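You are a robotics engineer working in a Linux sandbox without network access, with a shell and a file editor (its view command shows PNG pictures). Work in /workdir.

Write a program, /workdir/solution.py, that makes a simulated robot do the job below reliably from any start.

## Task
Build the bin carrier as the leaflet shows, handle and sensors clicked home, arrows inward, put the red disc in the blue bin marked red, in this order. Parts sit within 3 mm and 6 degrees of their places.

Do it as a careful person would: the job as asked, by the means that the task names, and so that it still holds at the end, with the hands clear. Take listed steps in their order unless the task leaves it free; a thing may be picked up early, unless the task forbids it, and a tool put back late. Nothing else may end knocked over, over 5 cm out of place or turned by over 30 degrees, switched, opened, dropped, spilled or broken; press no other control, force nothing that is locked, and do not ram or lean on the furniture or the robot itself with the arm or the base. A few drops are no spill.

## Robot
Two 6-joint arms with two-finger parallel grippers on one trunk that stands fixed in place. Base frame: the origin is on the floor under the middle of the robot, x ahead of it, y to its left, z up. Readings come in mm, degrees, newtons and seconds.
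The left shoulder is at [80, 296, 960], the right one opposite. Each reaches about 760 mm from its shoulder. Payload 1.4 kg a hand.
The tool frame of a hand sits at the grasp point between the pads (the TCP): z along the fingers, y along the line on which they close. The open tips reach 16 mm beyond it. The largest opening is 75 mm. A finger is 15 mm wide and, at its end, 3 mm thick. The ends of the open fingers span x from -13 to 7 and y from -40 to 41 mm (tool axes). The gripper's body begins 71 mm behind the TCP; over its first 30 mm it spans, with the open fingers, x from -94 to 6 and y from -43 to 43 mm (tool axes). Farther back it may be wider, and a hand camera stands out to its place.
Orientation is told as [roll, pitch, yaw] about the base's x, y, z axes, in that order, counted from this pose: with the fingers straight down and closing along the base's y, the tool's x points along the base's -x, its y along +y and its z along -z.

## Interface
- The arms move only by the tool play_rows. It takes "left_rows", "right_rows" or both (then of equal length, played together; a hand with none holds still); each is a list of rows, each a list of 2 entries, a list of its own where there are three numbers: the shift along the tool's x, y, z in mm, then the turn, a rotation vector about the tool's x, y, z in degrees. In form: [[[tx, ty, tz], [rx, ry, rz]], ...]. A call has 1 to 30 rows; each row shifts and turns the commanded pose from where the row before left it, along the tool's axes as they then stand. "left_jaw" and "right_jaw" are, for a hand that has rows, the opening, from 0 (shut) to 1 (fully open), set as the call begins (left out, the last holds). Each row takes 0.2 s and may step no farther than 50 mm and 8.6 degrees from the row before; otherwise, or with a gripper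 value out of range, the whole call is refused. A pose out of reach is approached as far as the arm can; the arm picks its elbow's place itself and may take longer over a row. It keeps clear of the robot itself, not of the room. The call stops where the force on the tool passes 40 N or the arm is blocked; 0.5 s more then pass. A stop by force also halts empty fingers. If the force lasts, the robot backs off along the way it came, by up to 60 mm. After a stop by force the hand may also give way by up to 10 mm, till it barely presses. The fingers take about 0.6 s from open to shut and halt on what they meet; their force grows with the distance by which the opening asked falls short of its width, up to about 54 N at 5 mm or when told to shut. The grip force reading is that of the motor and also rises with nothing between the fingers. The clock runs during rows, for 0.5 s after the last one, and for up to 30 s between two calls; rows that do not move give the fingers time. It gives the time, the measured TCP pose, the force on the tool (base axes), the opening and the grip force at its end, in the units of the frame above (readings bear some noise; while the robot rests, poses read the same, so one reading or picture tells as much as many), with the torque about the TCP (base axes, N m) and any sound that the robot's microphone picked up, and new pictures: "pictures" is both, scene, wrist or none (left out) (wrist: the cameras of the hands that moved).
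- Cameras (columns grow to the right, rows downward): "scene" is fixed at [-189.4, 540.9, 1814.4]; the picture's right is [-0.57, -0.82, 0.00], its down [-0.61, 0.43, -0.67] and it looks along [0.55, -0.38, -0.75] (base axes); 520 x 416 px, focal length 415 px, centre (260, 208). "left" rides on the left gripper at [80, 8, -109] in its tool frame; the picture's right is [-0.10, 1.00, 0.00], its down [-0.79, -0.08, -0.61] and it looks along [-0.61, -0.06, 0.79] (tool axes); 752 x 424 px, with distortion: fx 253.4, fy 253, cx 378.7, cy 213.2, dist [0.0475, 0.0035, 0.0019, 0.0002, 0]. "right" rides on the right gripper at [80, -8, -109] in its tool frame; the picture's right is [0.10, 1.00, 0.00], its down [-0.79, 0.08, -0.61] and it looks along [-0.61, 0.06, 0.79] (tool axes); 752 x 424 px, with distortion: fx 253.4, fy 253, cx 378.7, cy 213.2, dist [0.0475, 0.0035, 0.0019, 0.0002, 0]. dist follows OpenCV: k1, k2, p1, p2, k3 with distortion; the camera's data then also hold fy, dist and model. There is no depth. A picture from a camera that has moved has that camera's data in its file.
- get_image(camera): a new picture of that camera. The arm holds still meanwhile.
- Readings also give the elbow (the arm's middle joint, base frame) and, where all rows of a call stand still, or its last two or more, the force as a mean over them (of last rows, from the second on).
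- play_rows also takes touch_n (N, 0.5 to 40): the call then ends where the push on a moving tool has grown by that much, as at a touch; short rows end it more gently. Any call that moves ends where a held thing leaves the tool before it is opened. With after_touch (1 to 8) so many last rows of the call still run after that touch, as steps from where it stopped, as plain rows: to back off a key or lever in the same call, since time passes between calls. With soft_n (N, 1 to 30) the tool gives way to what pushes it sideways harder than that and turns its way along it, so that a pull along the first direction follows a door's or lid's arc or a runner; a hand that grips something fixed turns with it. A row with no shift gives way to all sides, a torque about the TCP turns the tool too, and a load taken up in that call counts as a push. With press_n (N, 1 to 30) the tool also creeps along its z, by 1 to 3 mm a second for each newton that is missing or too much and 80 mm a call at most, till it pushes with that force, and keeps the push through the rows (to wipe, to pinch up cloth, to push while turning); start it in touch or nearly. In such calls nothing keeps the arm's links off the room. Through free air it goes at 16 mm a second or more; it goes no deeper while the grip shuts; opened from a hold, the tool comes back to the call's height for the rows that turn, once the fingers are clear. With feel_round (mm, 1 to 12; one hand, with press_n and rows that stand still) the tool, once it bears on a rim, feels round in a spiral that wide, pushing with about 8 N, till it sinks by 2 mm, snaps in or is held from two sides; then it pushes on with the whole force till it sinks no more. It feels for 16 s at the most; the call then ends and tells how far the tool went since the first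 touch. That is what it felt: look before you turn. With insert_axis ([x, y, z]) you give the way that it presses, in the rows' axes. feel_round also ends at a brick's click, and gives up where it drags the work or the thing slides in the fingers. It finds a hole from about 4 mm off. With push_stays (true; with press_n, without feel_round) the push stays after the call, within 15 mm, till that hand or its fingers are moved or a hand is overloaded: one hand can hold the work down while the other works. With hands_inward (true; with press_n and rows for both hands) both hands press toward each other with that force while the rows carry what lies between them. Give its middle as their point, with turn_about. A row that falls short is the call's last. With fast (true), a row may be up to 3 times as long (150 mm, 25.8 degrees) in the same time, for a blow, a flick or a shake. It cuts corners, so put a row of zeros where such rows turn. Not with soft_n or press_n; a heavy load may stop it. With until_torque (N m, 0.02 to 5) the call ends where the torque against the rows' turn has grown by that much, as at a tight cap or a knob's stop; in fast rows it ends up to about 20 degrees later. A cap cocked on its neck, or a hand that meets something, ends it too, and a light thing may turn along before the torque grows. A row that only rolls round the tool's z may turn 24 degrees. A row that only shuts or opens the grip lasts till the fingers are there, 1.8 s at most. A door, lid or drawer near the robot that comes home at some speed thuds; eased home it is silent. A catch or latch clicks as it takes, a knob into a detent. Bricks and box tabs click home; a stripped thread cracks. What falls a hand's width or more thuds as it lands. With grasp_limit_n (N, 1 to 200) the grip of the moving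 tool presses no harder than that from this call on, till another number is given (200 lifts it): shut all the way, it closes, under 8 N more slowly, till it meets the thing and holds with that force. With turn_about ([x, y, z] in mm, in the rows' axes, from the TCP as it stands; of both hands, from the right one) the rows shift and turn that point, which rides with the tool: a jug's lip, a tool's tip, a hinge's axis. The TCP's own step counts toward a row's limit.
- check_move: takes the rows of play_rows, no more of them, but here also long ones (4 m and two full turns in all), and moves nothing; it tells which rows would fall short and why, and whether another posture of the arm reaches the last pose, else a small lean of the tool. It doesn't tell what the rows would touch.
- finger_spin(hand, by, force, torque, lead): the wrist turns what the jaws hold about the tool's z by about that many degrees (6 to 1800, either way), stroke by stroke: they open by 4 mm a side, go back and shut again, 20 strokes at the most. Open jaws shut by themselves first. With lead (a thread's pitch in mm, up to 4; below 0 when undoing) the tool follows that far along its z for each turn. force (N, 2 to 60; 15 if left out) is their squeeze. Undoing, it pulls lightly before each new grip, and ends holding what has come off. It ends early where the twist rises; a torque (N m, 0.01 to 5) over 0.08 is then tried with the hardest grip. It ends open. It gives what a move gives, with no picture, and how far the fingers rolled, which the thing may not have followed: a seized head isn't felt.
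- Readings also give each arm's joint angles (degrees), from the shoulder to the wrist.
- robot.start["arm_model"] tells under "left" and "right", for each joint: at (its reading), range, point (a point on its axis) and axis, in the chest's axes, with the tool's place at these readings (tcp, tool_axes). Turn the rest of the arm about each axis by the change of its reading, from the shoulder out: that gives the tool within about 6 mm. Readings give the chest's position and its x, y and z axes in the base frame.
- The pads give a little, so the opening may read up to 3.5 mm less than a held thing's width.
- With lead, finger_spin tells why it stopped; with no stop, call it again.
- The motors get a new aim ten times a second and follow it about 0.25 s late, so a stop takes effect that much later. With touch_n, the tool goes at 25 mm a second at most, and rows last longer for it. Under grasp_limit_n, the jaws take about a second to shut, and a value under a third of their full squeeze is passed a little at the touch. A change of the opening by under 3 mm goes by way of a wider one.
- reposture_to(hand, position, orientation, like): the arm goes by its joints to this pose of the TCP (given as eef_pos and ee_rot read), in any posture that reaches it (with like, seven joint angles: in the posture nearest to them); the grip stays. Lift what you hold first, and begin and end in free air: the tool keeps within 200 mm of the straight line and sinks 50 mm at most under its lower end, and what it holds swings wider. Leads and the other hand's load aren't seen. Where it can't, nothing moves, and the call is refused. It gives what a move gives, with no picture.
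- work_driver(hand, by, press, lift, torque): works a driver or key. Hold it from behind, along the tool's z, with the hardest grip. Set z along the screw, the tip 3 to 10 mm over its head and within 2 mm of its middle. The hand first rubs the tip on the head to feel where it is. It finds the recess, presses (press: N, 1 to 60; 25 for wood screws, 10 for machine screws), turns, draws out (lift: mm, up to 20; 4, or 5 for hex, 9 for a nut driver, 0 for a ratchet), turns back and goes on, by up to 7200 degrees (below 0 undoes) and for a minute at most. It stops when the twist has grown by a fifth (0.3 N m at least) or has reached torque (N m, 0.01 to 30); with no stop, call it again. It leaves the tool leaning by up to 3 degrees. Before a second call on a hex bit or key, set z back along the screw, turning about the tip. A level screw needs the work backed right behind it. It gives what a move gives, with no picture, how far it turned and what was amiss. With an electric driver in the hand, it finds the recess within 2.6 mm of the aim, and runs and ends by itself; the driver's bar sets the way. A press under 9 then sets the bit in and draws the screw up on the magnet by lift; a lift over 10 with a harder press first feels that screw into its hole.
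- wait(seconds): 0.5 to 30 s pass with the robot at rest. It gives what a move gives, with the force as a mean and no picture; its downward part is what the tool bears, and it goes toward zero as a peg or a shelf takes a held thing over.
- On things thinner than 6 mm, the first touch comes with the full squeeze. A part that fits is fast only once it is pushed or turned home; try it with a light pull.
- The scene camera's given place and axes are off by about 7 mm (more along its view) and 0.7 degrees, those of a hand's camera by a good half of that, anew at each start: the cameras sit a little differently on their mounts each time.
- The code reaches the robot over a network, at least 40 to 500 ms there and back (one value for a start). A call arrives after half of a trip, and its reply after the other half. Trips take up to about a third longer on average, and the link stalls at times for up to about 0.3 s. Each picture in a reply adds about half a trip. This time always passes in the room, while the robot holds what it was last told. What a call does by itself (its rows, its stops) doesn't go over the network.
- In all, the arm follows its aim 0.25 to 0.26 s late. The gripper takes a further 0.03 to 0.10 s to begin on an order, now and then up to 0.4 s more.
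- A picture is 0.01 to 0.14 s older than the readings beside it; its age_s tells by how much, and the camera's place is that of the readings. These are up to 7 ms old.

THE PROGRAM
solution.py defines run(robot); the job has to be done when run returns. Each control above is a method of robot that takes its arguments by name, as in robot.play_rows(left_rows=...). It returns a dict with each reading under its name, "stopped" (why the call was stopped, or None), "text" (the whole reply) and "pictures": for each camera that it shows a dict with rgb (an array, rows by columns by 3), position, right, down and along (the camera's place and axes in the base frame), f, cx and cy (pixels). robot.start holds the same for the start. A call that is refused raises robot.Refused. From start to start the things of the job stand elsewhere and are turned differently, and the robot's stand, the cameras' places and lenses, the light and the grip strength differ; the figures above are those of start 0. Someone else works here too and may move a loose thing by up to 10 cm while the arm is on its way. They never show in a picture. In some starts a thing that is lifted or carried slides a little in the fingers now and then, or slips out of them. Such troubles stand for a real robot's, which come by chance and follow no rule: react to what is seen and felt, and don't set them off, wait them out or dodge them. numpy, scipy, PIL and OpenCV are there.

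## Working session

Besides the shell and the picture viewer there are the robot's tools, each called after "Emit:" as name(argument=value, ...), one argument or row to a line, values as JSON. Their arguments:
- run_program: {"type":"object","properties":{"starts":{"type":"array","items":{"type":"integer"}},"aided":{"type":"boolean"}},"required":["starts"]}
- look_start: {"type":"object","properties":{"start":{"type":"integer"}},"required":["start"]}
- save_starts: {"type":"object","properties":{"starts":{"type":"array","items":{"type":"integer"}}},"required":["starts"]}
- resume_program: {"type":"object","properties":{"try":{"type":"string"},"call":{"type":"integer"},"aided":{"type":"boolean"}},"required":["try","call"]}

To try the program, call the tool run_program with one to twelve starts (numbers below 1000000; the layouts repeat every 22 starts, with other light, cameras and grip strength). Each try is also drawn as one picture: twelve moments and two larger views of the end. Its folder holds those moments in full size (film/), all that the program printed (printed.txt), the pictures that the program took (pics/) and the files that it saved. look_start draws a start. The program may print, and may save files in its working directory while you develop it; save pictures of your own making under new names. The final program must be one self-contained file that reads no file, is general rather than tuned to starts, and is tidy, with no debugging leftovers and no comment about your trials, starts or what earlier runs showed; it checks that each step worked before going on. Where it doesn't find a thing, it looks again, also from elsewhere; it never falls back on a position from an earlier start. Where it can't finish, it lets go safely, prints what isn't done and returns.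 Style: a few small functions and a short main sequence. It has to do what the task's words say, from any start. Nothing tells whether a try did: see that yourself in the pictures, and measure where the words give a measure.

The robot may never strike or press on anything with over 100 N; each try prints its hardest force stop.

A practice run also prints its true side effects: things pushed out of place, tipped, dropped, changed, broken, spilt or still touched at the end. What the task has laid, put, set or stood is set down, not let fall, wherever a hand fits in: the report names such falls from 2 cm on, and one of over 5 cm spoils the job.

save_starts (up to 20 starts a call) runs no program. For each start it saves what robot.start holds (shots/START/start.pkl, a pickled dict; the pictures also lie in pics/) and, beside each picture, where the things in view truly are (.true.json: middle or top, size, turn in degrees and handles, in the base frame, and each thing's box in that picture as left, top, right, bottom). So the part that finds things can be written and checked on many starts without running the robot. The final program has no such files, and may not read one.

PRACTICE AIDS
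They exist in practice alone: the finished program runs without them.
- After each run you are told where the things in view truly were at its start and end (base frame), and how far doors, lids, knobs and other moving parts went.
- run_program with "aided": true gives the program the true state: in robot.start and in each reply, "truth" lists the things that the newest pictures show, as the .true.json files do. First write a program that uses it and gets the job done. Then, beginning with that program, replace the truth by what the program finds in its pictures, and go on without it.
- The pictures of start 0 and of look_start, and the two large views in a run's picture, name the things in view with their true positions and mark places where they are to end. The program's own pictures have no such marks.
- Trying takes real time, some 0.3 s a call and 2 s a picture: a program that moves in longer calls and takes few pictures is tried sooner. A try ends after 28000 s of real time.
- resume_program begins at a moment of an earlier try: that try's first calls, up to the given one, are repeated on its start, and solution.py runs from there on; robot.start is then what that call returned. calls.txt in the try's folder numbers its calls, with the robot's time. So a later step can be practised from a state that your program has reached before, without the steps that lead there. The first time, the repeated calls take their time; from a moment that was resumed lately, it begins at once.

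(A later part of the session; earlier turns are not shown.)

```bash
cd /workdir && cat dev/log.py dev/e8.py dev/e9.py dev/v.py dev/tools.py dev/state.sh; ls runs
```

```text
import pickle, time
np.set_printoptions(precision=1, suppress=True, linewidth=250)
_LOG=open('log.txt','w'); _N=[0]
def _f(a):
    if isinstance(a,np.ndarray) and a.shape==(4,4):
        R=a[:3,:3] if a[2,2]>-.2 else a[:3,:3]@np.diag([-1,1,-1])
        return '<'+' '.join('%.1f'%v for v in np.r_[a[:3,3],Rotation.from_matrix(R).as_euler('xyz',degrees=True)])+'>'
    if isinstance(a,np.ndarray) and a.ndim==0: return _f(float(a))
    if isinstance(a,(list,tuple,np.ndarray)): return '['+' '.join(map(_f,a))+']'
    if isinstance(a,(float,np.floating)): return '%.2f'%a if abs(a)<1 and 0 else '%.1f'%a
    return str(a)
def log(*a): print(_N[0],*map(_f,a),file=_LOG,flush=True)
def _draw(view,bodies):
    im=(255*(np.clip(view.rgb,0,255)/255)**0.75).astype(np.uint8)
    for b in bodies:
        spot,n,c=visible_edges(view,b,list(bodies))
        if not len(spot): continue
        px=view.project(apply(b.pose,spot)); off,cl=seek_edges(view,px,n,c,2)
        for p,o,k in zip(px,off,cl):
            cv2.circle(im,tuple(np.round(p*16).astype(int)),4,(0,255,0) if abs(o)<1.2 and k>.25 else (255,0,255),-1,cv2.LINE_AA,4)
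    return im[::-1,::-1,::-1]
class Spy:
    def __init__(s,robot): s.r=robot; s.start=robot.start; s.Refused=robot.Refused; s.truth=None
    def __getattr__(s,name):
        def call(**k):
            _N[0]+=1
            r=getattr(s.r,name)(**k)
            if name=='get_image': s.pic=r['pictures'][k['camera']]; s.truth=r.get('truth')
            odd=[t for t in r['text'].split('\n') if not t.startswith(('time_s','left','right','chest','stops so')) and t.strip()] if name!='get_image' else []
            if odd or r.get('stopped'): log('!!',name,r.get('stopped'),str(odd)[:400])
            s.last=r
            return r
        return call
_look=Bench.look
def _spylook(self,arm,*a,**k):
    before=[(p.name,p.pose) for p in self.parts]; held=self.parts.index(arm.held) if arm.held in self.parts else None; told=arm.corrected(arm.read,arm.errors); grip=arm.grip
    v=_look(self,arm,*a,**k)
    log('  look',arm.side,arm.pose,'local',arm.local.ravel(),' '.join('%s:%.2f/%d'%(p.name[:2] if 'bin' not in p.name else p.name[0].upper(),p.support,p.seen) for p in self.parts if p.seen>8))
    cv2.imwrite('v%03d.jpg'%_N[0],_draw(v,self.parts),[1,88])
    pickle.dump(dict(pic=self.robot.pic,told=told,pose=v.pose,mount=arm.mount,w=arm.width,before=before,after=[(p.name,p.pose) for p in self.parts],held=held,grip=grip,truth=self.robot.truth,side=arm.side),open('v%03d.pkl'%_N[0],'wb'))
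    return v
Bench.look=_spylook
def state_of(b): return dict(arms=[{k:getattr(a,k) for k in ('errors','local','grip','aim','mount','read','width')}|dict(held=b.parts.index(a.held) if a.held else None) for a in b.arms],parts=[(p.name,p.pose,p.seat) for p in b.parts],n=_N[0])
_look2=Bench.look
def _savelook(self,arm,*a,**k):
    t=time.process_time(); v=_look2(self,arm,*a,**k); pickle.dump(state_of(self),open('s%03d.pkl'%_N[0],'wb')); return v
Bench.look=_savelook
def resumed(robot):
    import base64
    st=pickle.loads(base64.b64decode(STATE)); b=Bench.__new__(Bench); b.robot=Spy(robot); _N[0]=st['n']
    K={k.name:k for k in [PLATE,GUIDE,SENSOR,HANDLE,DISC,SHIELD,*BINS.values()]}; b.parts=[]
    for n,p,s in st['parts']: b.parts.append(K[n].at(p)); b.parts[-1].seat=s
    b.plate=b.parts[0]; arms=[]
    for side,d in zip(('right','left'),st['arms']):
        a=Arm.__new__(Arm); a.__dict__.update(d); a.robot,a.side,a.sign=b.robot,side,1 if side=='right' else -1
        a.held=None if d['held'] is None else b.parts[d['held']]; arms.append(a)
    b.arms=b.right,b.left=tuple(arms)
    return b
def run(robot):
    bench=Bench(Spy(robot)); R=bench.right
    for a in bench.arms: a.move(tool(a.pose[0,3]-25,a.pose[1,3],1000,8)); a.jaw(0)
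    bench.calibrate(); log(bench.plate.pose,R.errors,bench.left.errors)
    bench.survey(R,[GUIDE]*4+[SENSOR]*3+[DISC,HANDLE],(400,-450),[tool(430,-400,990,10),tool(430,-550,985,10),tool(380,-480,985,10)])
    bench.survey(bench.left,[BINS[c] for c in ('red','green','white')],(440,430),[tool(400,430,1030,15),tool(440,340,1020,18),tool(440,520,1020,18)])
    for p in bench.parts: log(p.name,p.pose)
    draw_plate(bench)
    for g,y in zip(sorted(bench.all(GUIDE),key=lambda p:-p.pose[1,3]),GUIDE_YS[2::-1]):
        if g.pose[0,0]<0: g.pose=g.pose@frame(yaw=180)
        pick(bench,R,g,*g.grips[2 if y>0 else 0]); seat(bench,R,frame(GUIDE_X,y),12,38)
    for g,y in zip(sorted(bench.all(SENSOR),key=lambda p:p.pose[0,3]),BAYS.values()):
        pick(bench,R,g,*g.grips[1 if y>0 else 0]); seat(bench,R,frame(SENSOR_X,y),6,44)
    g=bench.all(HANDLE)[0]
    if g.pose[1,0]>0: g.pose=g.pose@frame(yaw=180)
    pick(bench,R,g,*g.grips[0]); seat(bench,R,frame(HANDLE_X,0),9,30)
    bench.park(R)
def find_shield(bench,view):
    trials=[SHIELD.at(b.pose@frame(117,y),(4,6,.3,.1,.3,1)) for b in bench.parts if 'bin' in b.name for y in (-137,0,137)]
    for t in trials:
        for reach in (8,4): fit([view],[t],bench.parts,reach)
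    log('shield',[(t.seen,t.support) for t in trials])
    return max(trials,key=lambda t:t.seen*(t.support+.3))
def within_reach(arm,pose):
    for tilt in range(40):
        p=nudged(pose,turn=(0,-tilt,0))
        if arm.margin(p)>0: log('tilt',tilt); return p
    raise Trouble('reach')
def run(robot):
    t0=time.time()
    bench=Bench(Spy(robot)); R,L=bench.arms
    for a in bench.arms: a.move(tool(a.pose[0,3]-25,a.pose[1,3],1000,8)); a.jaw(0)
    bench.calibrate(); log(bench.plate.pose,R.errors,bench.left.errors)
    bench.survey(L,[BINS[c] for c in ('red','green','white')],(440,430),[tool(440,430,1030,20),tool(440,340,1020,18),tool(440,520,1020,18)])
    sh=find_shield(bench,bench.look(L)); bench.parts.append(sh)
    for p in bench.parts: log(p.name,p.pose)
    draw_plate(bench)
    P=bench.plate
    R.jaw(75); bench.travel(R,P.pose@tool(70,-150,75,-10,-60)); bench.look(R)
    bench.travel(R,P.pose@tool(100,-160,70,12,0)); bench.look(R)
    bench.park(R)
    g=frame(0,-35,74+14)@frame(yaw=-90)@tool(0,0,0,-18)
    L.jaw(30); bench.travel(L,within_reach(L,raised(sh.pose@g,40))); bench.look(L); log(sh.pose)
    L.settle(within_reach(L,sh.pose@g)); bench.look(L); log(sh.pose); L.jaw(0); bench.look(L); log(sh.pose,L.width)
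    L.held,L.grip=sh,inv(sh.pose)@L.pose; base=sh.pose@g
    for h in (10,20,35,60):
        p=within_reach(L,raised(base,h)); L.move(p,10); log(h,gap(p,L.pose),bench.robot.last['left_ft_force']); bench.look(L); log(gap(g,L.grip))
    L.move(within_reach(L,nudged(base,(-25,0,105)))); bench.look(L)
    log(time.time()-t0,time.process_time())
import sys,cv2,numpy as np,glob
# v.py run:n[:x,y,w,h,scale] ...
ims=[]
for a in sys.argv[1:]:
    p=a.split(':'); r,s=p[0].split('.'); f=f'/workdir/runs/{int(r):03d}_start{s}/'
    if p[1].endswith('r'):
        import pickle; im=pickle.load(open(f+'v%03d.pkl'%int(p[1][:-1]),'rb'))['pic']['rgb'][::-1,::-1,::-1]; im=(255*(im/255)**.7).astype(np.uint8)
    else: im=cv2.imread(f+'v%03d.jpg'%int(p[1]))
    if len(p)>2:
        x,y,w,h,sc=map(float,p[2].split(',')); im=cv2.resize(im[int(y):int(y+h),int(x):int(x+w)],None,fx=sc,fy=sc,interpolation=cv2.INTER_CUBIC)
    ims.append(im)
H=max(i.shape[0] for i in ims);W=max(i.shape[1] for i in ims); cols=max(1,min(len(ims),1560//W))
ims=[cv2.copyMakeBorder(i,0,H-i.shape[0],0,W-i.shape[1],0) for i in ims]
while len(ims)%cols: ims.append(ims[0]*0)
cv2.imwrite('/workdir/pics/a.png',np.vstack([np.hstack(ims[i:i+cols]) for i in range(0,len(ims),cols)]))
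import pickle,glob,time,sys,os
for f in sorted(glob.glob('/workdir/src/*.py')): exec(compile(open(f).read(),f,'exec'))
np.set_printoptions(precision=1, suppress=True, linewidth=200)
def load(run): return {s['name']:s for s in pickle.load(open(f'/workdir/runs/{run}/shots.pkl','rb'))}
def nominal(side):
    s=1 if side=='left' else -1
    z=unit(np.array([-0.609,-0.060*s,0.791])); x=np.array([-0.0985*s,0.995,0]); x=unit(x-z*(x@z))
    M=np.eye(4); M[:3,:3]=np.c_[x,np.cross(z,x),z]; M[:3,3]=80.2,7.9*s,-108.7; return M
def read_pose(s):
    T=np.eye(4);T[:3,:3]=s['R'];T[:3,3]=s['p'];return T
def mkview(s,mount=None,doubt=FIXED):
    v=View(s['pic'],read_pose(s),nominal(s['side']) if mount is None else mount,hand_body(s['w']).solids); v.doubt=doubt; return v
def draw(view,bodies,sc=2,crop=None,others=()):
    im=cv2.resize((255*(np.clip(view.rgb,0,255)/255)**0.75).astype(np.uint8),None,fx=sc,fy=sc,interpolation=cv2.INTER_CUBIC)
    for b in bodies:
        spot,n,c=visible_edges(view,b,list(bodies)+list(others))
        if not len(spot): continue
        px=view.project(apply(b.pose,spot)); off,cl=seek_edges(view,px,n,c,2)
        for p,o,k in zip(px,off,cl):
            cv2.circle(im,tuple(np.round(((p+.5)*sc-.5)*16).astype(int)),12 if sc>1 else 4,(0,255,0) if abs(o)<1.2 and k>.25 else (255,0,255),-1,cv2.LINE_AA,4)
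    im=im[::-1,::-1,::-1]
    if crop: im=im[crop[1]*sc:(crop[1]+crop[3])*sc,crop[0]*sc:(crop[0]+crop[2])*sc]
    return np.ascontiguousarray(im)
def sheet(ims,cols,out='/workdir/pics/a.png'):
    ims=list(ims)
    while len(ims)%cols: ims.append(ims[0]*0)
    cv2.imwrite(out,np.vstack([np.hstack(ims[i:i+cols]) for i in range(0,len(ims),cols)]))
RUNS=['006_start1','006_start6','006_start13','006_start14']
from scipy.spatial import cKDTree
def refine(builder,P,items,reaches=(6,6,4,3,2,2),prior=3.0,free=None):
    """items: dicts views=[(view,key)],pose,doubt,others. builder(P,key)->solids"""
    names=free or list(P); P0=dict(P)
    for it in items:
        it.setdefault('pose0',it['pose'].copy())
        if 'views' not in it: it['views']=[(it['view'],it.get('key'))]
    for reach in reaches:
        keys={k for it in items for _,k in it['views']}
        base={k:builder(P,k) for k in keys}; pert={k:[builder({**P,n:P[n]+.2},k) for n in names] for k in keys}
        H=np.eye(len(names))/prior**2; g=np.array([P0[n]-P[n] for n in names])/prior**2; keepi=[]; sup=[];rs=[]
        for it in items:
            K=np.array(it['doubt'],float)**-2; Hp=np.diag(K); gp=K*np.concatenate(gap(it['pose'],it['pose0'])); C=np.zeros((6,len(names)))
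            for v,k in it['views']:
                oth=it.get('others',[]);b=Body('b',base[k],it['pose'],it['doubt'])
                e=visible_edges(v,b,[b]+oth)
                if len(e[0])<10: continue
                A,_,off,cl=edge_equations(v,b,e,reach); px=v.project(apply(b.pose,e[0])); J=[]
                for sol in pert[k]:
                    b2=Body('b',sol,b.pose); e2=visible_edges(v,b2,[b2]+oth)
                    d,i=cKDTree(np.c_[e2[0],e2[1]*10]).query(np.c_[e[0],e[1]*10])
                    j=((v.project(apply(b.pose,e2[0]))[i]-px)*e[1]).sum(1)/.2; J.append(np.where((d<4.5)&(abs(j)<6),j,0))
                J=np.array(J).T; w=cl/(1+(off/(.35*reach))**2)/(.5*reach)**2
                Hp=Hp+(A.T*w)@A; gp=gp+(A.T*w)@off; C+=(A.T*w)@J; H+=(J.T*w)@J; g+=(J.T*w)@off
                sup.append(((abs(off)<1.2)&(cl>.25)).mean()); rs.append(np.median(abs(off[cl>.25])) if (cl>.25).any() else 9)
            H-=C.T@np.linalg.solve(Hp,C); g-=C.T@np.linalg.solve(Hp,gp); keepi.append((it,Hp,gp,C))
        d=np.linalg.solve(H,g)
        for n,x in zip(names,d): P[n]+=x
        for it,Hp,gp,C in keepi: it['pose']=nudged(it['pose'],*np.linalg.solve(Hp,gp-C@d).reshape(2,3))
    print('support',np.mean(sup).round(2),'resid',np.median(rs).round(2),{n:round(float(P[n]),2) for n in names})
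    return P
def mount_of(S,side):
    v=mkview(S['tray5' if side=='right' else 'bins1']);v.pose=np.eye(4);h=Body('h',v.hand,np.eye(4),(6,6,6,.3,.3,.3));v.hand=[hand_body(0).solids[1]];fit([v],[h],reach=24); return inv(h.pose)@nominal(side)
def true_pose(t):
    yaw=t['yaw']+90
    return frame(*t['centre'][:2],t['foot_top_z'][0] if 'plate' not in t['name'] else DECK,yaw=yaw)
KINDS={k.name:k for k in [PLATE,GUIDE,SENSOR,HANDLE,DISC,SHIELD,*BINS.values()]}
def vload(run,n):
    r,s=run.split('.'); d=pickle.load(open(f'/workdir/runs/{int(r):03d}_start{s}/v{n:03d}.pkl','rb'))
    v=View(d['pic'],d['pose'],d['mount'],hand_body(d['w']).solids[1:]); return v,d
_B=Body
def Body(name,solids,pose=None,doubt=FIXED): return _B(name,solids).at(pose,doubt)
def moved(sol,T):
    o=copy.copy(sol); o.corners=apply(T,sol.corners); o.planes=sol.planes@inv(T); s=sol.samples.copy(); s[:,:3]=apply(T,s[:,:3])
    for k in (3,6,9): s[:,k:k+3]=s[:,k:k+3]@T[:3,:3].T
    o.samples=s; return o
#!/bin/bash
# state.sh run call -> dev/state.py
echo "STATE='$(base64 -w0 /workdir/runs/$1/s$(printf %03d $2).pkl)'" > /workdir/dev/state.py
002_start0
003_start0
004_start0
005_start0
006_start1
006_start13
006_start14
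006_start6
007_start0
007_start1
008_start1
009_start1
010_start1
011_start6
011_start9
```

View /workdir/start0/pics/000_scene.png

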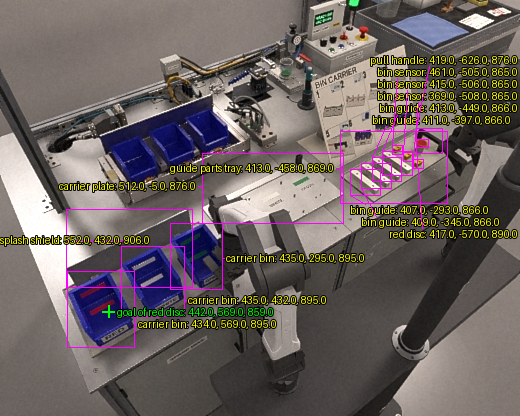

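```bash
cd /workdir && ls runs/011_start9 runs/010_start1 | head -150; ls shots shots/0 shots/0/pics; cat shots/0/pics/*scene*.true.json | head -150; ls pics
```

```text
runs/010_start1:
calls.txt
film
film.png
log.txt
pics
printed.txt
solution.py
v022.jpg
v022.pkl
v024.jpg
v024.pkl
v026.jpg
v026.pkl
v028.jpg
v028.pkl
v031.jpg
v031.pkl
v037.jpg
v037.pkl
v058.jpg
v058.pkl
v063.jpg
v063.pkl
v067.jpg
v067.pkl
v071.jpg
v071.pkl
v075.jpg
v075.pkl
v087.jpg
v087.pkl
v090.jpg
v090.pkl
v094.jpg
v094.pkl
v098.jpg
v098.pkl
v114.jpg
v114.pkl
v117.jpg
v117.pkl
v120.jpg
v120.pkl
v124.jpg
v124.pkl
v136.jpg
v136.pkl
v139.jpg
v139.pkl
v143.jpg
v143.pkl
v148.jpg
v148.pkl
v156.jpg
v156.pkl
v162.jpg
v162.pkl
v170.jpg
v170.pkl
v188.jpg
v188.pkl
v192.jpg
v192.pkl
v196.jpg
v196.pkl
v200.jpg
v200.pkl
v206.jpg
v206.pkl
v212.jpg
v212.pkl
v227.jpg
v227.pkl
v230.jpg
v230.pkl
v234.jpg
v234.pkl
v238.jpg
v238.pkl
v244.jpg
v244.pkl
v255.jpg
v255.pkl
v264.jpg
v264.pkl
v279.jpg
v279.pkl
v282.jpg
v282.pkl
v287.jpg
v287.pkl
v292.jpg
v292.pkl
v310.jpg
v310.pkl

runs/011_start9:
calls.txt
film
film.png
log.txt
pics
printed.txt
s022.pkl
s023.pkl
s026.pkl
s032.pkl
s052.pkl
s057.pkl
s061.pkl
s063.pkl
s068.pkl
s070.pkl
s072.pkl
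s074.pkl
s076.pkl
s078.pkl
s080.pkl
s082.pkl
solution.py
v022.jpg
v022.pkl
v023.jpg
v023.pkl
v026.jpg
v026.pkl
v032.jpg
v032.pkl
v052.jpg
v052.pkl
v057.jpg
v057.pkl
v061.jpg
v061.pkl
v063.jpg
v063.pkl
v068.jpg
v068.pkl
v070.jpg
v070.pkl
v072.jpg
v072.pkl
v074.jpg
v074.pkl
v076.jpg
v076.pkl
v078.jpg
v078.pkl
v080.jpg
shots:
0
1
10
11
13
14
15
16
17
18
19
2
3
4
5
6
7
8
9

shots/0:
pics
start.pkl

shots/0/pics:
000_left.json
000_left.png
000_left.true.json
000_right.json
000_right.png
000_right.true.json
000_scene.json
000_scene.png
000_scene.true.json
{"time_s": 0.0, "things": [{"name": "carrier plate", "centre": [512.0, -5.0, 876.0], "size": [400.0, 204.0, 52.0], "yaw": -90.0, "tilt": 0, "foot_top_z": [850.0, 902.0], "box": [202, 153, 343, 223]}, {"name": "bin guide", "centre": [407.0, -293.0, 866.0], "size": [22.0, 110.0, 20.0], "yaw": -88.0, "tilt": 0, "foot_top_z": [856.0, 876.0], "box": [350, 169, 380, 195]}, {"name": "bin guide", "centre": [409.0, -345.0, 866.0], "size": [22.0, 110.0, 20.0], "yaw": -88.0, "tilt": 0, "foot_top_z": [856.0, 876.0], "box": [361, 163, 391, 188]}, {"name": "bin guide", "centre": [411.0, -397.0, 866.0], "size": [22.0, 110.0, 20.0], "yaw": -88.0, "tilt": 0, "foot_top_z": [856.0, 876.0], "box": [372, 157, 401, 181]}, {"name": "bin guide", "centre": [413.0, -449.0, 866.0], "size": [22.0, 110.0, 20.0], "yaw": -88.0, "tilt": 0, "foot_top_z": [856.0, 876.0], "box": [382, 151, 412, 175]}, {"name": "splash shield", "centre": [552.0, 432.0, 906.0], "size": [340.0, 3.0, 100.0], "yaw": -90.0, "tilt": 0, "foot_top_z": [856.0, 956.0], "box": [66, 209, 192, 287]}, {"name": "carrier bin", "centre": [434.0, 569.0, 895.0], "size": [105.0, 133.0, 78.0], "yaw": -90.0, "tilt": 0, "foot_top_z": [856.0, 934.0], "box": [67, 271, 134, 347]}, {"name": "carrier bin",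 "centre": [435.0, 432.0, 895.0], "size": [105.0, 133.0, 78.0], "yaw": -90.0, "tilt": 0, "foot_top_z": [856.0, 934.0], "box": [121, 246, 184, 316]}, {"name": "carrier bin", "centre": [435.0, 295.0, 895.0], "size": [105.0, 133.0, 78.0], "yaw": -90.0, "tilt": 0, "foot_top_z": [856.0, 934.0], "box": [170, 223, 222, 289]}, {"name": "bin sensor", "centre": [369.0, -508.0, 865.0], "size": [30.0, 14.0, 18.0], "yaw": -88.0, "tilt": 0, "foot_top_z": [856.0, 874.0], "box": [413, 159, 423, 168]}, {"name": "bin sensor", "centre": [415.0, -506.0, 865.0], "size": [30.0, 14.0, 18.0], "yaw": -88.0, "tilt": 0, "foot_top_z": [856.0, 874.0], "box": [403, 152, 412, 161]}, {"name": "bin sensor", "centre": [461.0, -505.0, 865.0], "size": [30.0, 14.0, 18.0], "yaw": -88.0, "tilt": 0, "foot_top_z": [856.0, 874.0], "box": [392, 145, 402, 154]}, {"name": "pull handle", "centre": [419.0, -626.0, 876.0], "size": [108.0, 16.0, 40.0], "yaw": 2.0, "tilt": 0, "foot_top_z": [856.0, 896.0], "box": [416, 128, 442, 153]}, {"name": "red disc", "centre": [417.0, -570.0, 890.0], "size": [40.0, 40.0, 5.0], "yaw": 92.0, "tilt": 0, "foot_top_z": [888.0, 893.0], "box": [416, 139, 428, 147]}, {"name": "blue bin marked red", "top": [442.0, 569.0, 859.0], "size": [82.0, 92.0], "yaw": -90.0}, {"name": "guide parts tray", "centre": [413.0, -458.0, 869.0], "size": [400.0, 150.0, 38.0], "yaw": -88.0, "tilt": 0, "foot_top_z": [850.0, 888.0], "box": [340, 131, 447, 203]}]}a.png
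b.png
c.png
m0.png
m1.png
s0.png
```

```bash
cd /workdir && ls runs/002_start0 runs/003_start0 runs/004_start0 runs/005_start0 runs/006_start6 | grep -v '^$' | tr '\n' ' '; cat dev/e2.py dev/e3.py | head -60; cat dev/t17.py
```

```text
runs/002_start0: bins.png calls.txt film film.png leaf_hi320.png leaf_hi410.png leaf_hi500.png leaf_hi590.png leaf_lo320.png leaf_lo410.png leaf_lo500.png leaf_lo590.png pics plate.png plate2.png printed.txt shots.pkl solution.py tray.png runs/003_start0: b1.png b2.png b3.png calls.txt film film.png guides.png handle.png hi1.png hi2.png lo1.png lo2.png p1.png p2.png p3.png p4.png p5.png p6.png p7.png parts.png pics printed.txt shots.pkl solution.py runs/004_start0: calls.txt film film.png lj0.png lj15.png lj30.png lj50.png lj75.png pics printed.txt push.png rj0.png rj15.png rj30.png rj50.png rj75.png shots.pkl solution.py runs/005_start0: calls.txt film film.png pics printed.txt solution.py runs/006_start6: bins1.png bins2.png bins3.png bins4.png calls.txt film film.png hand1.png hand2.png lp0.png lp1.png lp10.png lp11.png lp2.png lp3.png lp4.png lp5.png lp6.png lp7.png lp8.png lp9.png pics printed.txt rp0.png rp1.png rp10.png rp11.png rp2.png rp3.png rp4.png rp5.png rp6.png rp7.png rp8.png rp9.png shield1.png shield2.png shots.pkl solution.py tray1.png tray2.png tray3.png tray4.png tray5.png PLAN=[('right',[259,-592,1000],(0,-10,0),None),('left',[299,244,1000],(0,-10,0),None),
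('right',[400,-550,1010],(0,-30,0),None),
('right',[530,-555,990],(0,-40,0),'lo1'),('right',[535,-355,990],(0,-40,0),'lo2'),
('right',[595,-355,1095],(0,-50,0),'hi2'),('right',[575,-520,1095],(0,-50,-10),'hi1'),
('right',[420,-520,1020],(0,-20,0),None),
('right',[440,-560,940],(0,-10,0),'parts'),('right',[440,-400,930],(0,0,0),'guides'),
('right',[380,-540,960],(0,-15,-60),'handle'),
('right',[400,-300,1000],(0,-15,0),None),
('right',[480,-100,1000],(0,-20,20),'p1'),('right',[470,-120,915],(0,-10,0),'p2'),('right',[430,-10,915],(0,-15,0),'p3'),
('right',[590,-170,945],(0,-30,0),'p4'),('right',[520,-100,960],(0,-25,30),'p5'),
('right',[400,-300,1000],(0,-15,0),None),
('left',[420,430,1040],(0,-20,0),'b1'),('left',[490,430,1000],(0,-20,0),'b2'),('left',[490,300,1000],(0,-15,0),'b3'),
('left',[450,200,1020],(0,-20,-20),None),
('left',[480,100,1000],(0,-20,-20),'p6'),('left',[560,150,960],(0,-25,0),'p7'),
]
def run(robot):
    A={s:Arm(robot,s) for s in ('left','right')}
    for s,p,o,n in PLAN:
        A[s].move(p,rpy(*o),still=1)
        if n: A[s].shot(n)
if __name__=='__main__':
    for s,p,o,n in PLAN: print(s,p,o,ik(s,p,rpy(*o)),round(margin(s,p,rpy(*o))))
def run(robot):
    L,R=Arm(robot,'left'),Arm(robot,'right')
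    log=[]
    def mv(A,*a,**k):
        r=A.move(*a,say=False,**k)
        dq=ik(A.side,A.p,A.R)-ik(A.side,A.cp,A.cR)
        print(r['time_s'],A.cp,'p',A.p,'err',A.p-A.cp,'dq',np.array2string(dq,precision=2),'f',A.f,r['stopped'])
        return r
    mv(R,[259,-592,1000],rpy(0,-10,0)); mv(L,[299,244,1000],rpy(0,-10,0))
    mv(R,[400,-300,1000],rpy(0,-15,0))
    mv(R,[430,-100,920],rpy(0,-5,0))
    for w in (75,50,30,15,0):
        mv(R,jaw=w,still=3); R.shot(f'rj{w}')
    for ax in range(3):
        e=np.eye(3)[ax]
        for k in [1]*7+[-1]*10+[1]*3: mv(R,R.cp+e*k*1.5)
    print('hold'); mv(R,still=15)
    print('plate push')
    mv(R,[385,-15,900],rpy(0,-5,0))
    r=mv(R,[385,-15,850],touch_n=6,step=5); print(r['text'])
    R.cp=R.p.copy(); R.cR=R.R.copy()
    mv(R,R.cp+[0,0,5]); mv(R,still=2)
    for i in range(14):
        mv(R,R.cp+[4,0,0])
    r=R.shot('push'); print([t for t in r['truth'] if 'plate' in t['name']])
    mv(R,R.cp+[-30,0,0]);mv(R,R.cp+[0,0,50]); mv(R,[400,-300,1000],rpy(0,-15,0))
    mv(L,[400,100,1000],rpy(0,-15,0))
    mv(L,[430,100,920],rpy(0,-5,0))
    for w in (75,50,30,15,0):
        mv(L,jaw=w,still=3); L.shot(f'lj{w}')
    print(' '*2500)
exec(open('dev/tools.py').read())
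P=dict(sx=18.6,gx=10.6,gh=10.5,snx=-66.4,shh=5,hx=-90.4,hh=8,px0=83,px1=94,py0=157.5,py1=178,ph=39,th=9.1,ex=101,ex2=101,ey=199,bx=101,by=199,r0=70,r1=76,rh=8,ry=170,sz=0)
def B(P,k=None):
    g=type('g',(),P)
    solids = [Solid(box((-g.ex, g.ex2), (-g.ey, g.ey), [0])+box((-g.bx, g.bx), (-g.by, g.by), [-g.th]), "steel", 8.1, hides=False, creases=True)]
    solids += [mark(stripe(g.sx, y), g.sz, colour) for colour, y in BAYS.items()]
    solids += [Solid(box((g.px0, g.px1), (side * g.py0, side * g.py1), [0,g.ph]), "black") for side in (-1, 1)]
    solids += [Solid(box((g.r0, g.r1), (-g.ry,g.ry), [0,g.rh]), "steel",8.1,creases=True)]
    pins = [(g.gx + dx*35, y, 3, g.gh) for y in GUIDE_YS for dx in (-1, 1)]
    pins += [(g.snx, y + dy*9, 1.9, g.shh) for y in BAYS.values() for dy in (-1, 1)]
    pins += [(g.hx, y*45, 3, g.hh) for y in (-1, 1)]
    return solids + [Solid(prism(circle(x, y, r), 0, h), "black", 2, hides=False) for x, y, r, h in pins]
items=[]
for run,ns in (('11.9',(26,32,52,57,61,63)),('11.6',(26,32,45,50,54,56))):
    for n in ns:
        v,d=vload(run,n); items.append(dict(view=v,pose=d['after'][0][1],doubt=(5,)*6))
refine(B,P,items,(4,3,2,2,2,2),free=[k for k in P if k not in('sx','sz')])
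sheet([draw(it['view'],[Body('p',B(P),it['pose'])],3,c) for it,c in ((items[0],(100,60,250,160)),(items[5],(200,230,250,160)))],2)
```

```bash
cd /workdir && python3 -c "
import cv2,numpy as np
ims=[cv2.imread('runs/003_start0/%s.png'%n) for n in ('hi2','hi1','lo2','lo1')]
ims=[(255*(i/255)**.8).astype(np.uint8) for i in ims]
print(ims[0].shape)
cv2.imwrite('pics/a.png',np.vstack([np.hstack(ims[:2]),np.hstack(ims[2:])]))"
```

```text
(424, 752, 3)
```

View /workdir/pics/a.png

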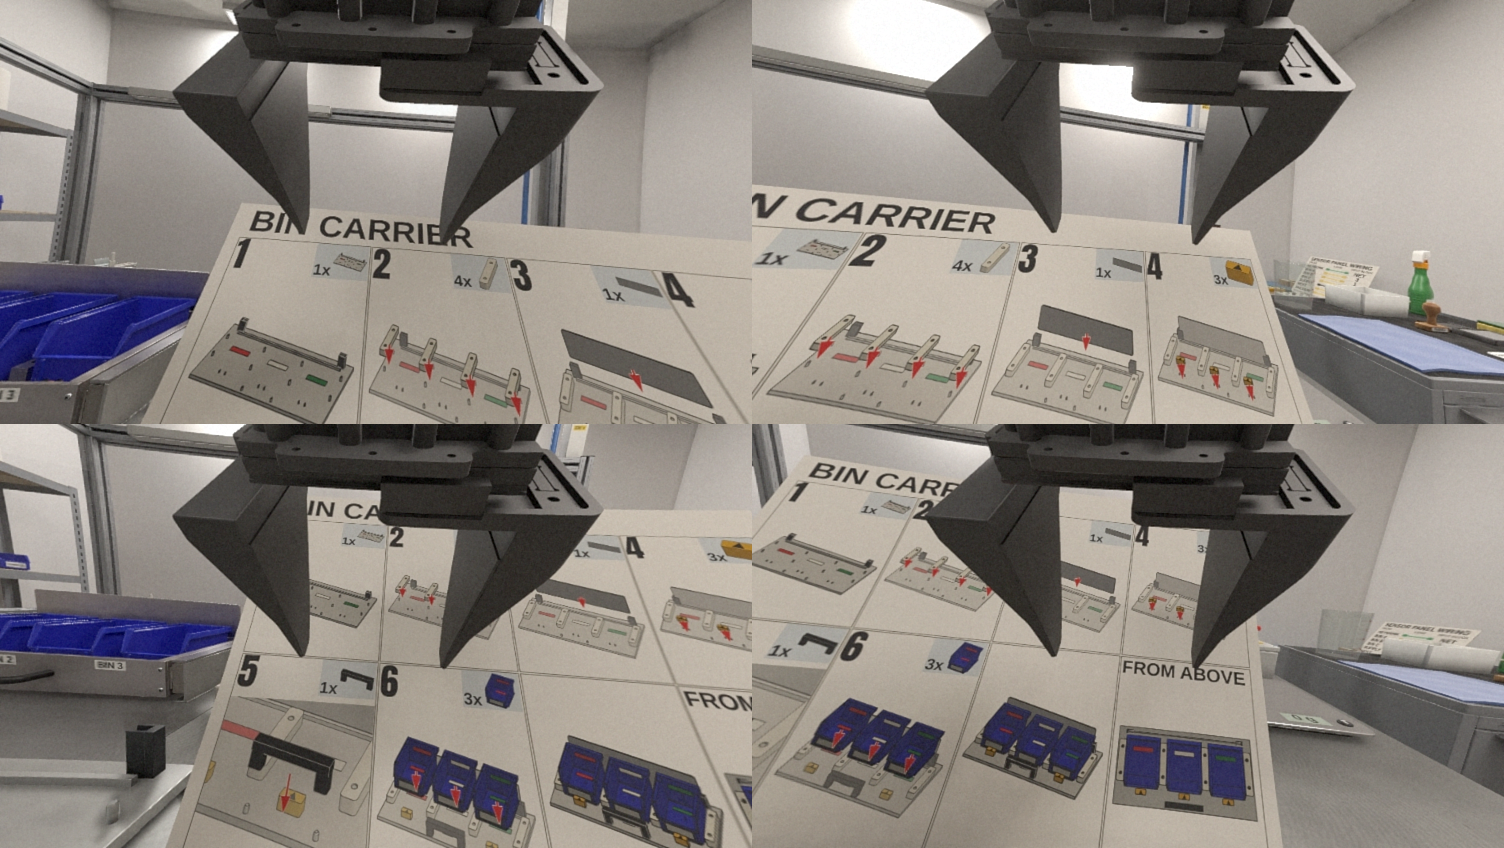

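```bash
cd /workdir && python3 -c "
import cv2,numpy as np
i=cv2.imread('runs/003_start0/lo1.png'); i=(255*(i/255)**.7).astype(np.uint8)
a=cv2.resize(i[290:395,350:520],None,fx=6,fy=6,interpolation=cv2.INTER_CUBIC)
i=cv2.imread('runs/006_start6/tray3.png'); i=(255*(i/255)**.7).astype(np.uint8)
b=cv2.resize(i[75:175,535:705],None,fx=6,fy=6,interpolation=cv2.INTER_CUBIC)
cv2.imwrite('pics/a.png',np.vstack([a,b]))"; cat dev/lib0.py; cat runs/003_start0/printed.txt | head -20
```

```text
import pickle
import numpy as np, cv2
from scipy.spatial.transform import Rotation as Rot
np.set_printoptions(precision=1, suppress=True, linewidth=200)
DOWN = np.diag([-1.0, 1.0, -1.0])
def rpy(roll=0, pitch=0, yaw=0):
    return Rot.from_euler('xyz', [roll, pitch, yaw], degrees=True).as_matrix() @ DOWN
def to_rpy(R):
    return Rot.from_matrix(R @ DOWN).as_euler('xyz', degrees=True)
SHOTS=[]
class Arm:
    def __init__(s, robot, side):
        s.robot, s.side = robot, side
        s.take(robot.start); s.cp, s.cR = s.p.copy(), s.R.copy()
    def take(s, r):
        s.r = r
        s.p = np.array(r[s.side+'_eef_pos'], float); s.R = rpy(*r[s.side+'_ee_rot'])
        s.f = np.array(r[s.side+'_ft_force']); s.w = r[s.side+'_gripper_width']
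        s.q = np.array(r[s.side+'_joint angles'])
    def move(s, p=None, R=None, jaw=None, step=40, turn=8, still=0, say=True, **kw):
        p = s.cp if p is None else np.array(p, float); R = s.cR if R is None else R
        rv = Rot.from_matrix(s.cR.T @ R).as_rotvec(degrees=True)
        n = int(max(1, np.ceil(np.linalg.norm(p - s.cp)/step), np.ceil(np.linalg.norm(rv)/turn)))
        n = min(n, 30-still)
        rows = []; Ri = s.cR; d = (p - s.cp)/n; dR = Rot.from_rotvec(rv/n, degrees=True).as_matrix()
        for i in range(n):
            rows.append([(Ri.T @ d).tolist(), (rv/n).tolist()]); Ri = Ri @ dR
        rows += [[[0,0,0],[0,0,0]]]*still
        kw[s.side+'_rows'] = rows
        if jaw is not None: kw[s.side+'_jaw'] = jaw/75
        r = s.robot.play_rows(**kw); s.take(r); s.cp, s.cR = p, R
        if say: print(s.side, 't',r['time_s'],'cmd', p, to_rpy(R), 'err', s.p-p, Rot.from_matrix(s.R@R.T).as_rotvec(degrees=True), 'f', s.f, 'w', s.w, 'q', s.q, r['stopped'])
        return r
    def shot(s, name):
        r = s.robot.get_image(camera=s.side)
        pic = r['pictures'][s.side]
        SHOTS.append(dict(name=name, side=s.side, pic=pic, p=s.p, R=s.R, q=s.q, w=s.w, truth=r.get('truth')))
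        pickle.dump(SHOTS, open('shots.pkl','wb'))
        cv2.imwrite(name+'.png', pic['rgb'][::-1,::-1,::-1])
        return r
CAM=np.array([80,0,-109.])
def tcp_for_cam(c,R): return np.array(c,float)-R@CAM
right t 1.5 cmd [ 259. -592. 1000.] [  0. -10.   0.] err [-0.1  0.2 -5.2] [ 0.2  0.4 -0.2] f [ 0.5  0.  -1.2] w 75.0 q [-53.7  18.7   0.   78.3  77.4  82.2 -53.2] None
left t 3.0 cmd [ 299.  244. 1000.] [  0. -10.   0.] err [-1.1 -0.2 -3.8] [-0.2  0.6 -0.1] f [-0.5  0.3 -1. ] w 75.0 q [ 12.4  -5.1   0.  104.8  71.   91.8  12.1] None
right t 4.7 cmd [ 400. -550. 1010.] [  0. -30.   0.] err [-1.5 -0.3 -2.5] [-0.1  0.5  0.4] f [ 1.4 -1.7  0.6] w 75.0 q [-40.3  19.3   0.   77.1  60.3  71.4 -36.8] None
right t 6.4 cmd [ 530. -555.  990.] [  0. -40.   0.] err [-2.6  1.1  0.3] [0.2 0.6 0.1] f [-2.3  1.3 -0.5] w 75.0 q [-32.7  37.    0.   58.4  50.1  69.8 -26.4] None
right t 8.8 cmd [ 535. -355.  990.] [  0. -40.   0.] err [-0.4  1.6 -2.8] [0.2 0.6 0.5] f [1.4 0.  1.3] w 75.0 q [-7.7 19.5  0.  86.1 35.4 84.7 -6.2] None
right t 10.9 cmd [ 595. -355. 1095.] [  0. -50.   0.] err [-2.4 -1.9  0.8] [-0.3 -0.  -0.1] f [-2.2  1.1 -0.7] w 75.0 q [-7.4 28.5  0.  53.8 47.9 84.6 -4.9] None
right t 13.2 cmd [ 575. -520. 1095.] [ -0. -50. -10.] err [-1.2 -2.8  6.8] [-0.4 -0.6 -0.2] f [0.  0.3 1.1] w 75.0 q [-26.2  39.2   0.   35.   56.3  77.8 -10.6] None
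right t 15.5 cmd [ 420. -520. 1020.] [  0. -20.   0.] err [ 0.5  1.9 -1.7] [0.6 0.3 0. ] f [-6.9  3.6 -4.3] w 75.0 q [-32.4  28.5   0.   59.5  75.4  79.1 -30.8] None
right t 17.1 cmd [ 440. -560.  940.] [  0. -10.   0.] err [1.3 0.7 4.4] [ 0.2 -0.6 -0.2] f [ 3.6 -2.   3.1] w 75.0 q [-33.4  47.1   0.   45.3  78.8  84.  -32.8] None
right t 19.3 cmd [ 440. -400.  930.] [0. 0. 0.] err [ 1.2  0.1 -0.2] [ 0.3 -0.2  0.5] f [ 1.8 -0.2  0.7] w 75.0 q [-13.3  38.4   0.   64.7  76.9  89.6 -13.8] None
right t 22.2 cmd [ 380. -540.  960.] [  0. -15. -60.] err [-1.4  1.3 -3.4] [0.6 0.5 0.3] f [ 0.3 -0.2 -1.2] w 75.0 q [-36.9  24.9   0.   78.6  63.5  95.5  22.2] None
right t 25.0 cmd [ 400. -300. 1000.] [  0. -15.   0.] err [-1.4 -0.5 -3.9] [ 0.   0.2 -0.2] f [-0.3 -0.3 -1.2] w 75.0 q [-0.1 10.5  0.  88.6 66.  90.   0.1] None
right t 27.1 cmd [ 480. -100. 1000.] [  0. -20.  20.] err [-0.7 -1.7  3.5] [ 0.3 -0.4  0.2] f [1.6 0.6 1.1] w 75.0 q [25.4 37.3  0.  49.5 72.8 91.7  5. ] None
right t 29.0 cmd [ 470. -120.  915.] [  0. -10.   0.] err [-1.1  0.8  1.9] [ 0.2 -0.4  0.1] f [0.6 0.1 0.4] w 75.0 q [23.1 41.3  0.  61.7 67.3 93.9 22.7] None
right t 30.9 cmd [430. -10. 915.] [  0. -15.   0.] err [-1.9  2.2 -1. ] [ 0.4 -0.2  0.3] f [-2.7 -1.4  0.5] w 75.0 q [38.4 43.1  0.  59.3 65.3 99.1 37.2] None
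right t 33.3 cmd [ 590. -170.  945.] [  0. -30.   0.] err [-0.2 -2.8  5.9] [-0.  -0.2 -0.6] f [ 1.3 -0.5  1.1] w 75.0 q [14.8 48.   0.  45.5 57.1 97.7 13.4] None
right t 35.4 cmd [ 520. -100.  960.] [ -0. -25.  30.] err [ 2.5 -0.4 -3.6] [-0.1  0.3 -0.4] f [ 0.   1.2 -1.4] w 75.0 q [22.9 41.1  0.  54.8 59.5 87.1 -6. ] None
right t 38.0 cmd [ 400. -300. 1000.] [  0. -15.   0.] err [-0.1  0.8 -1.6] [ 0.  -0.1  0.2] f [3.5 0.1 1.4] w 75.0 q [ 0.1 10.6  0.  88.1 66.2 90.   0. ] None
left t 40.1 cmd [ 420.  430. 1040.] [  0. -20.   0.] err [ 1.  -0.3  1.5] [ 0.2 -0.3  0.2] f [-3.5 -2.7 -3.7] w 75.0 q [-20.6  18.1   0.   69.1  73.7  83.2 -19.2] None
left t 41.9 cmd [ 490.  430. 1000.] [  0. -20.   0.] err [-1.2 -0.3  2.7] [-0.3  0.  -0.1] f [-2.1 -0.8 -1.1] w 75.0 q [-17.5  33.3   0.   55.9  71.7  83.9 -16.5] None
```

View /workdir/pics/a.png

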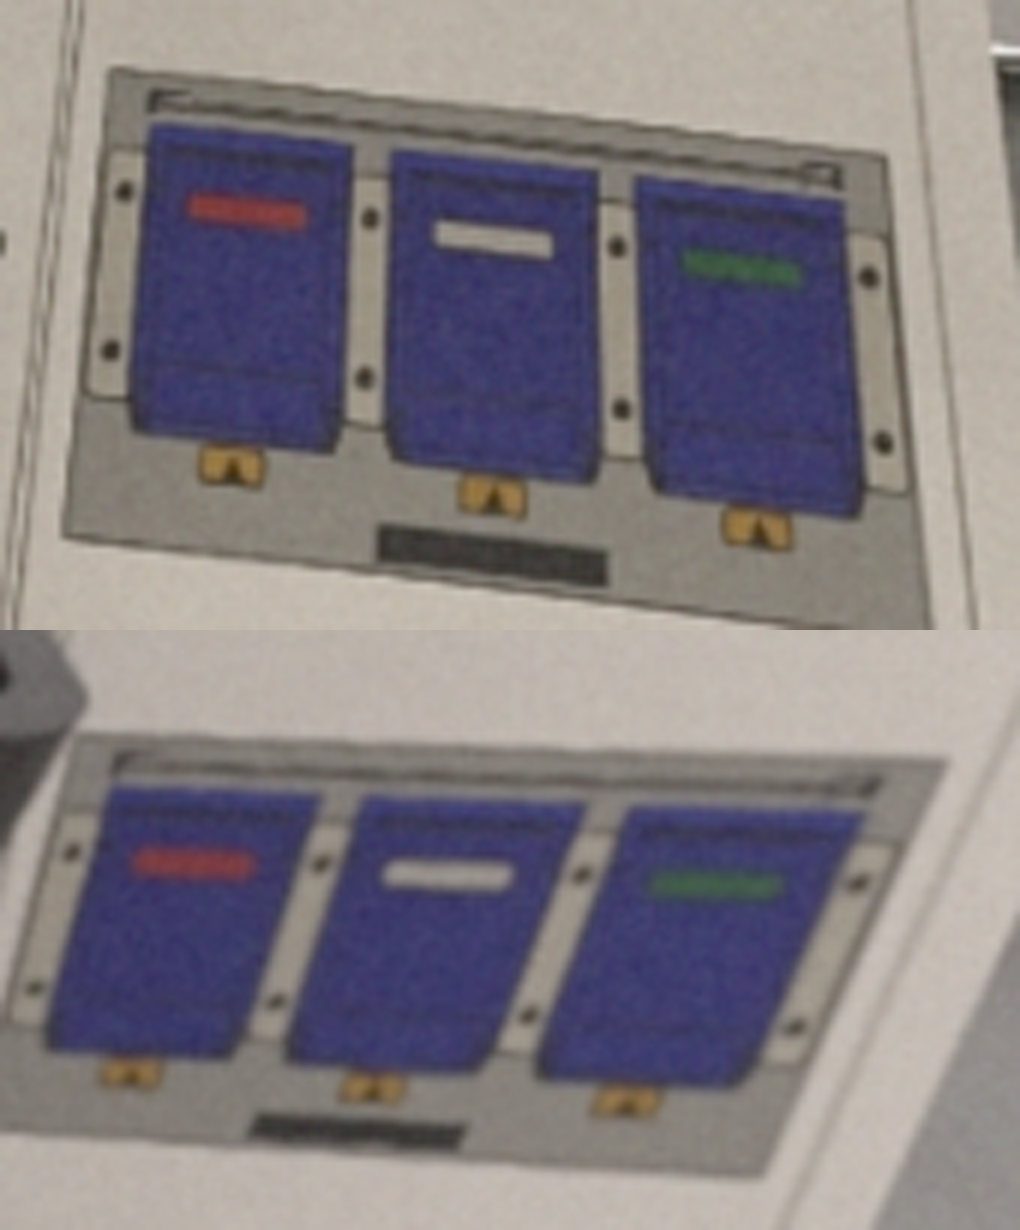

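```bash
cd /workdir && grep -v '  look' runs/010_start1/log.txt | grep -v slide | cut -c1-170 | sed -n '14,200p' | awk 'NR<24 || (NR>32 && NR<62) || NR>100'
```

```text
28 white bin <445.9 419.3 856.0 0.0 0.0 -2.3>
71 grip 21.6 [[0.7 0.3 0.4] [0.2 -0.1 0.1]]
75 over [[-2.8 -4.4 12.8] [-0.3 0.4 0.5]] 0.9 134
77 settled [[-0.6 0.0 13.1] [-0.2 0.2 0.3]]
78 lowered [[1.1 1.1 11.1] [-0.0 -0.0 0.3]]
79 rubbed [[1.7 -2.0 0.9] [-0.7 0.8 -0.1]]
80 press 3 [[0.4 -0.1 -1.3] [0.1 -0.1 0.1]] []
81 press 8 [[-0.2 -0.5 -2.6] [-0.1 0.1 0.0]] []
82 press 15 [[-2.3 -0.9 -4.9] [-0.4 0.7 0.2]] []
83 press 25 [[-4.9 -2.3 -9.2] [-0.6 1.3 0.2]] []
87 done [[-0.4 -0.4 -0.3] [0.0 0.0 -0.1]] 0.9
94 grip 21.6 [[-0.3 0.3 -0.3] [0.2 0.0 -0.1]]
98 over [[-0.4 -4.2 17.2] [-0.3 0.6 0.2]] 0.9 130
104 settled [[-0.4 0.4 14.1] [0.0 0.1 0.0]]
105 lowered [[0.2 0.4 9.8] [0.1 -0.2 0.0]]
106 rubbed [[0.3 -0.6 8.2] [-0.4 -0.0 0.0]]
107 press 3 [[0.3 -0.8 -0.9] [-0.3 0.2 0.0]] []
108 press 8 [[0.6 -1.6 -1.9] [-0.4 0.2 -0.1]] []
109 press 15 [[-0.3 -0.8 -3.1] [-0.5 0.4 -0.0]] []
110 press 25 [[-2.0 -2.3 -5.3] [-0.9 1.0 -0.0]] []
114 done [[-0.0 -0.0 -0.4] [0.0 0.0 0.1]] 0.9
120 grip 21.6 [[1.3 0.4 1.6] [0.1 -0.0 -0.1]]
124 over [[-2.2 -6.5 18.3] [0.1 0.4 0.3]] 0.9 137
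152 settled [[-0.1 0.5 8.2] [-0.2 -0.2 -0.1]]
153 lowered [[0.2 0.4 5.4] [-0.1 -0.2 -0.2]]
154 rubbed [[1.3 -1.1 4.3] [-0.1 -0.2 -0.2]]
156 over [[-0.0 0.4 10.0] [-0.2 -0.1 -0.2]] 0.8 80
158 settled [[0.1 0.1 7.5] [-0.2 0.1 0.2]]
159 lowered [[0.7 -1.3 4.9] [-0.5 0.0 0.2]]
160 rubbed [[1.0 -1.8 3.6] [-0.1 0.5 0.2]]
162 over [[0.7 0.6 10.1] [-0.1 0.7 -0.1]] 0.8 81
166 settled [[0.2 0.6 7.4] [0.3 0.0 0.1]]
167 lowered [[0.3 0.9 5.2] [0.3 -0.1 0.1]]
168 rubbed [[1.1 -0.6 4.4] [0.0 -0.2 -0.0]]
170 over [[1.0 0.0 9.7] [-0.1 0.0 0.0]] 0.8 82
178 settled [[0.4 0.8 7.7] [0.2 -0.1 -0.0]]
179 lowered [[-0.2 0.9 5.4] [0.7 -0.5 -0.0]]
180 rubbed [[0.8 0.1 4.7] [0.5 0.2 0.0]]
181 press 3 [[0.4 0.7 4.5] [0.8 0.1 0.1]] []
182 press 8 [[-0.6 0.2 2.3] [0.1 0.5 0.1]] []
183 !! play_rows None ['heard: snap']
183 press 15 [[-1.3 -0.4 -3.5] [-0.5 1.1 0.0]] []
184 press 25 [[-4.1 -2.2 -7.3] [-0.9 1.6 0.1]] []
188 done [[0.4 0.1 -0.2] [-0.0 -0.0 0.5]] 1.0
196 grip 29.4 [[1.5 0.2 0.4] [0.1 -0.1 0.4]]
200 over [[0.0 -7.0 11.7] [-0.2 1.7 0.8]] 0.9 85
202 settled [[-0.2 0.6 7.7] [-0.2 0.0 0.1]]
203 lowered [[1.6 0.1 5.2] [-0.0 -0.3 0.1]]
204 rubbed [[2.4 -0.9 3.8] [-0.5 -0.1 -0.1]]
206 over [[1.3 0.4 4.9] [-0.4 0.0 0.1]] 1.0 90
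208 settled [[0.4 -0.2 8.0] [0.0 0.3 0.0]]
209 lowered [[0.6 -1.1 4.5] [0.0 0.2 0.0]]
303 press 3 [[1.0 0.2 3.3] [-0.1 0.4 -0.0]] []
304 press 8 [[0.4 -0.3 2.3] [-0.3 0.4 -0.0]] []
305 press 15 [[-1.2 -1.4 -0.9] [-0.3 0.8 -0.1]] []
306 !! play_rows None ['heard: snap']
306 press 25 [[-3.7 -3.8 -7.2] [-1.0 1.6 -0.0]] []
310 done [[-0.3 0.2 -0.1] [0.0 0.0 0.0]] 0.9
```

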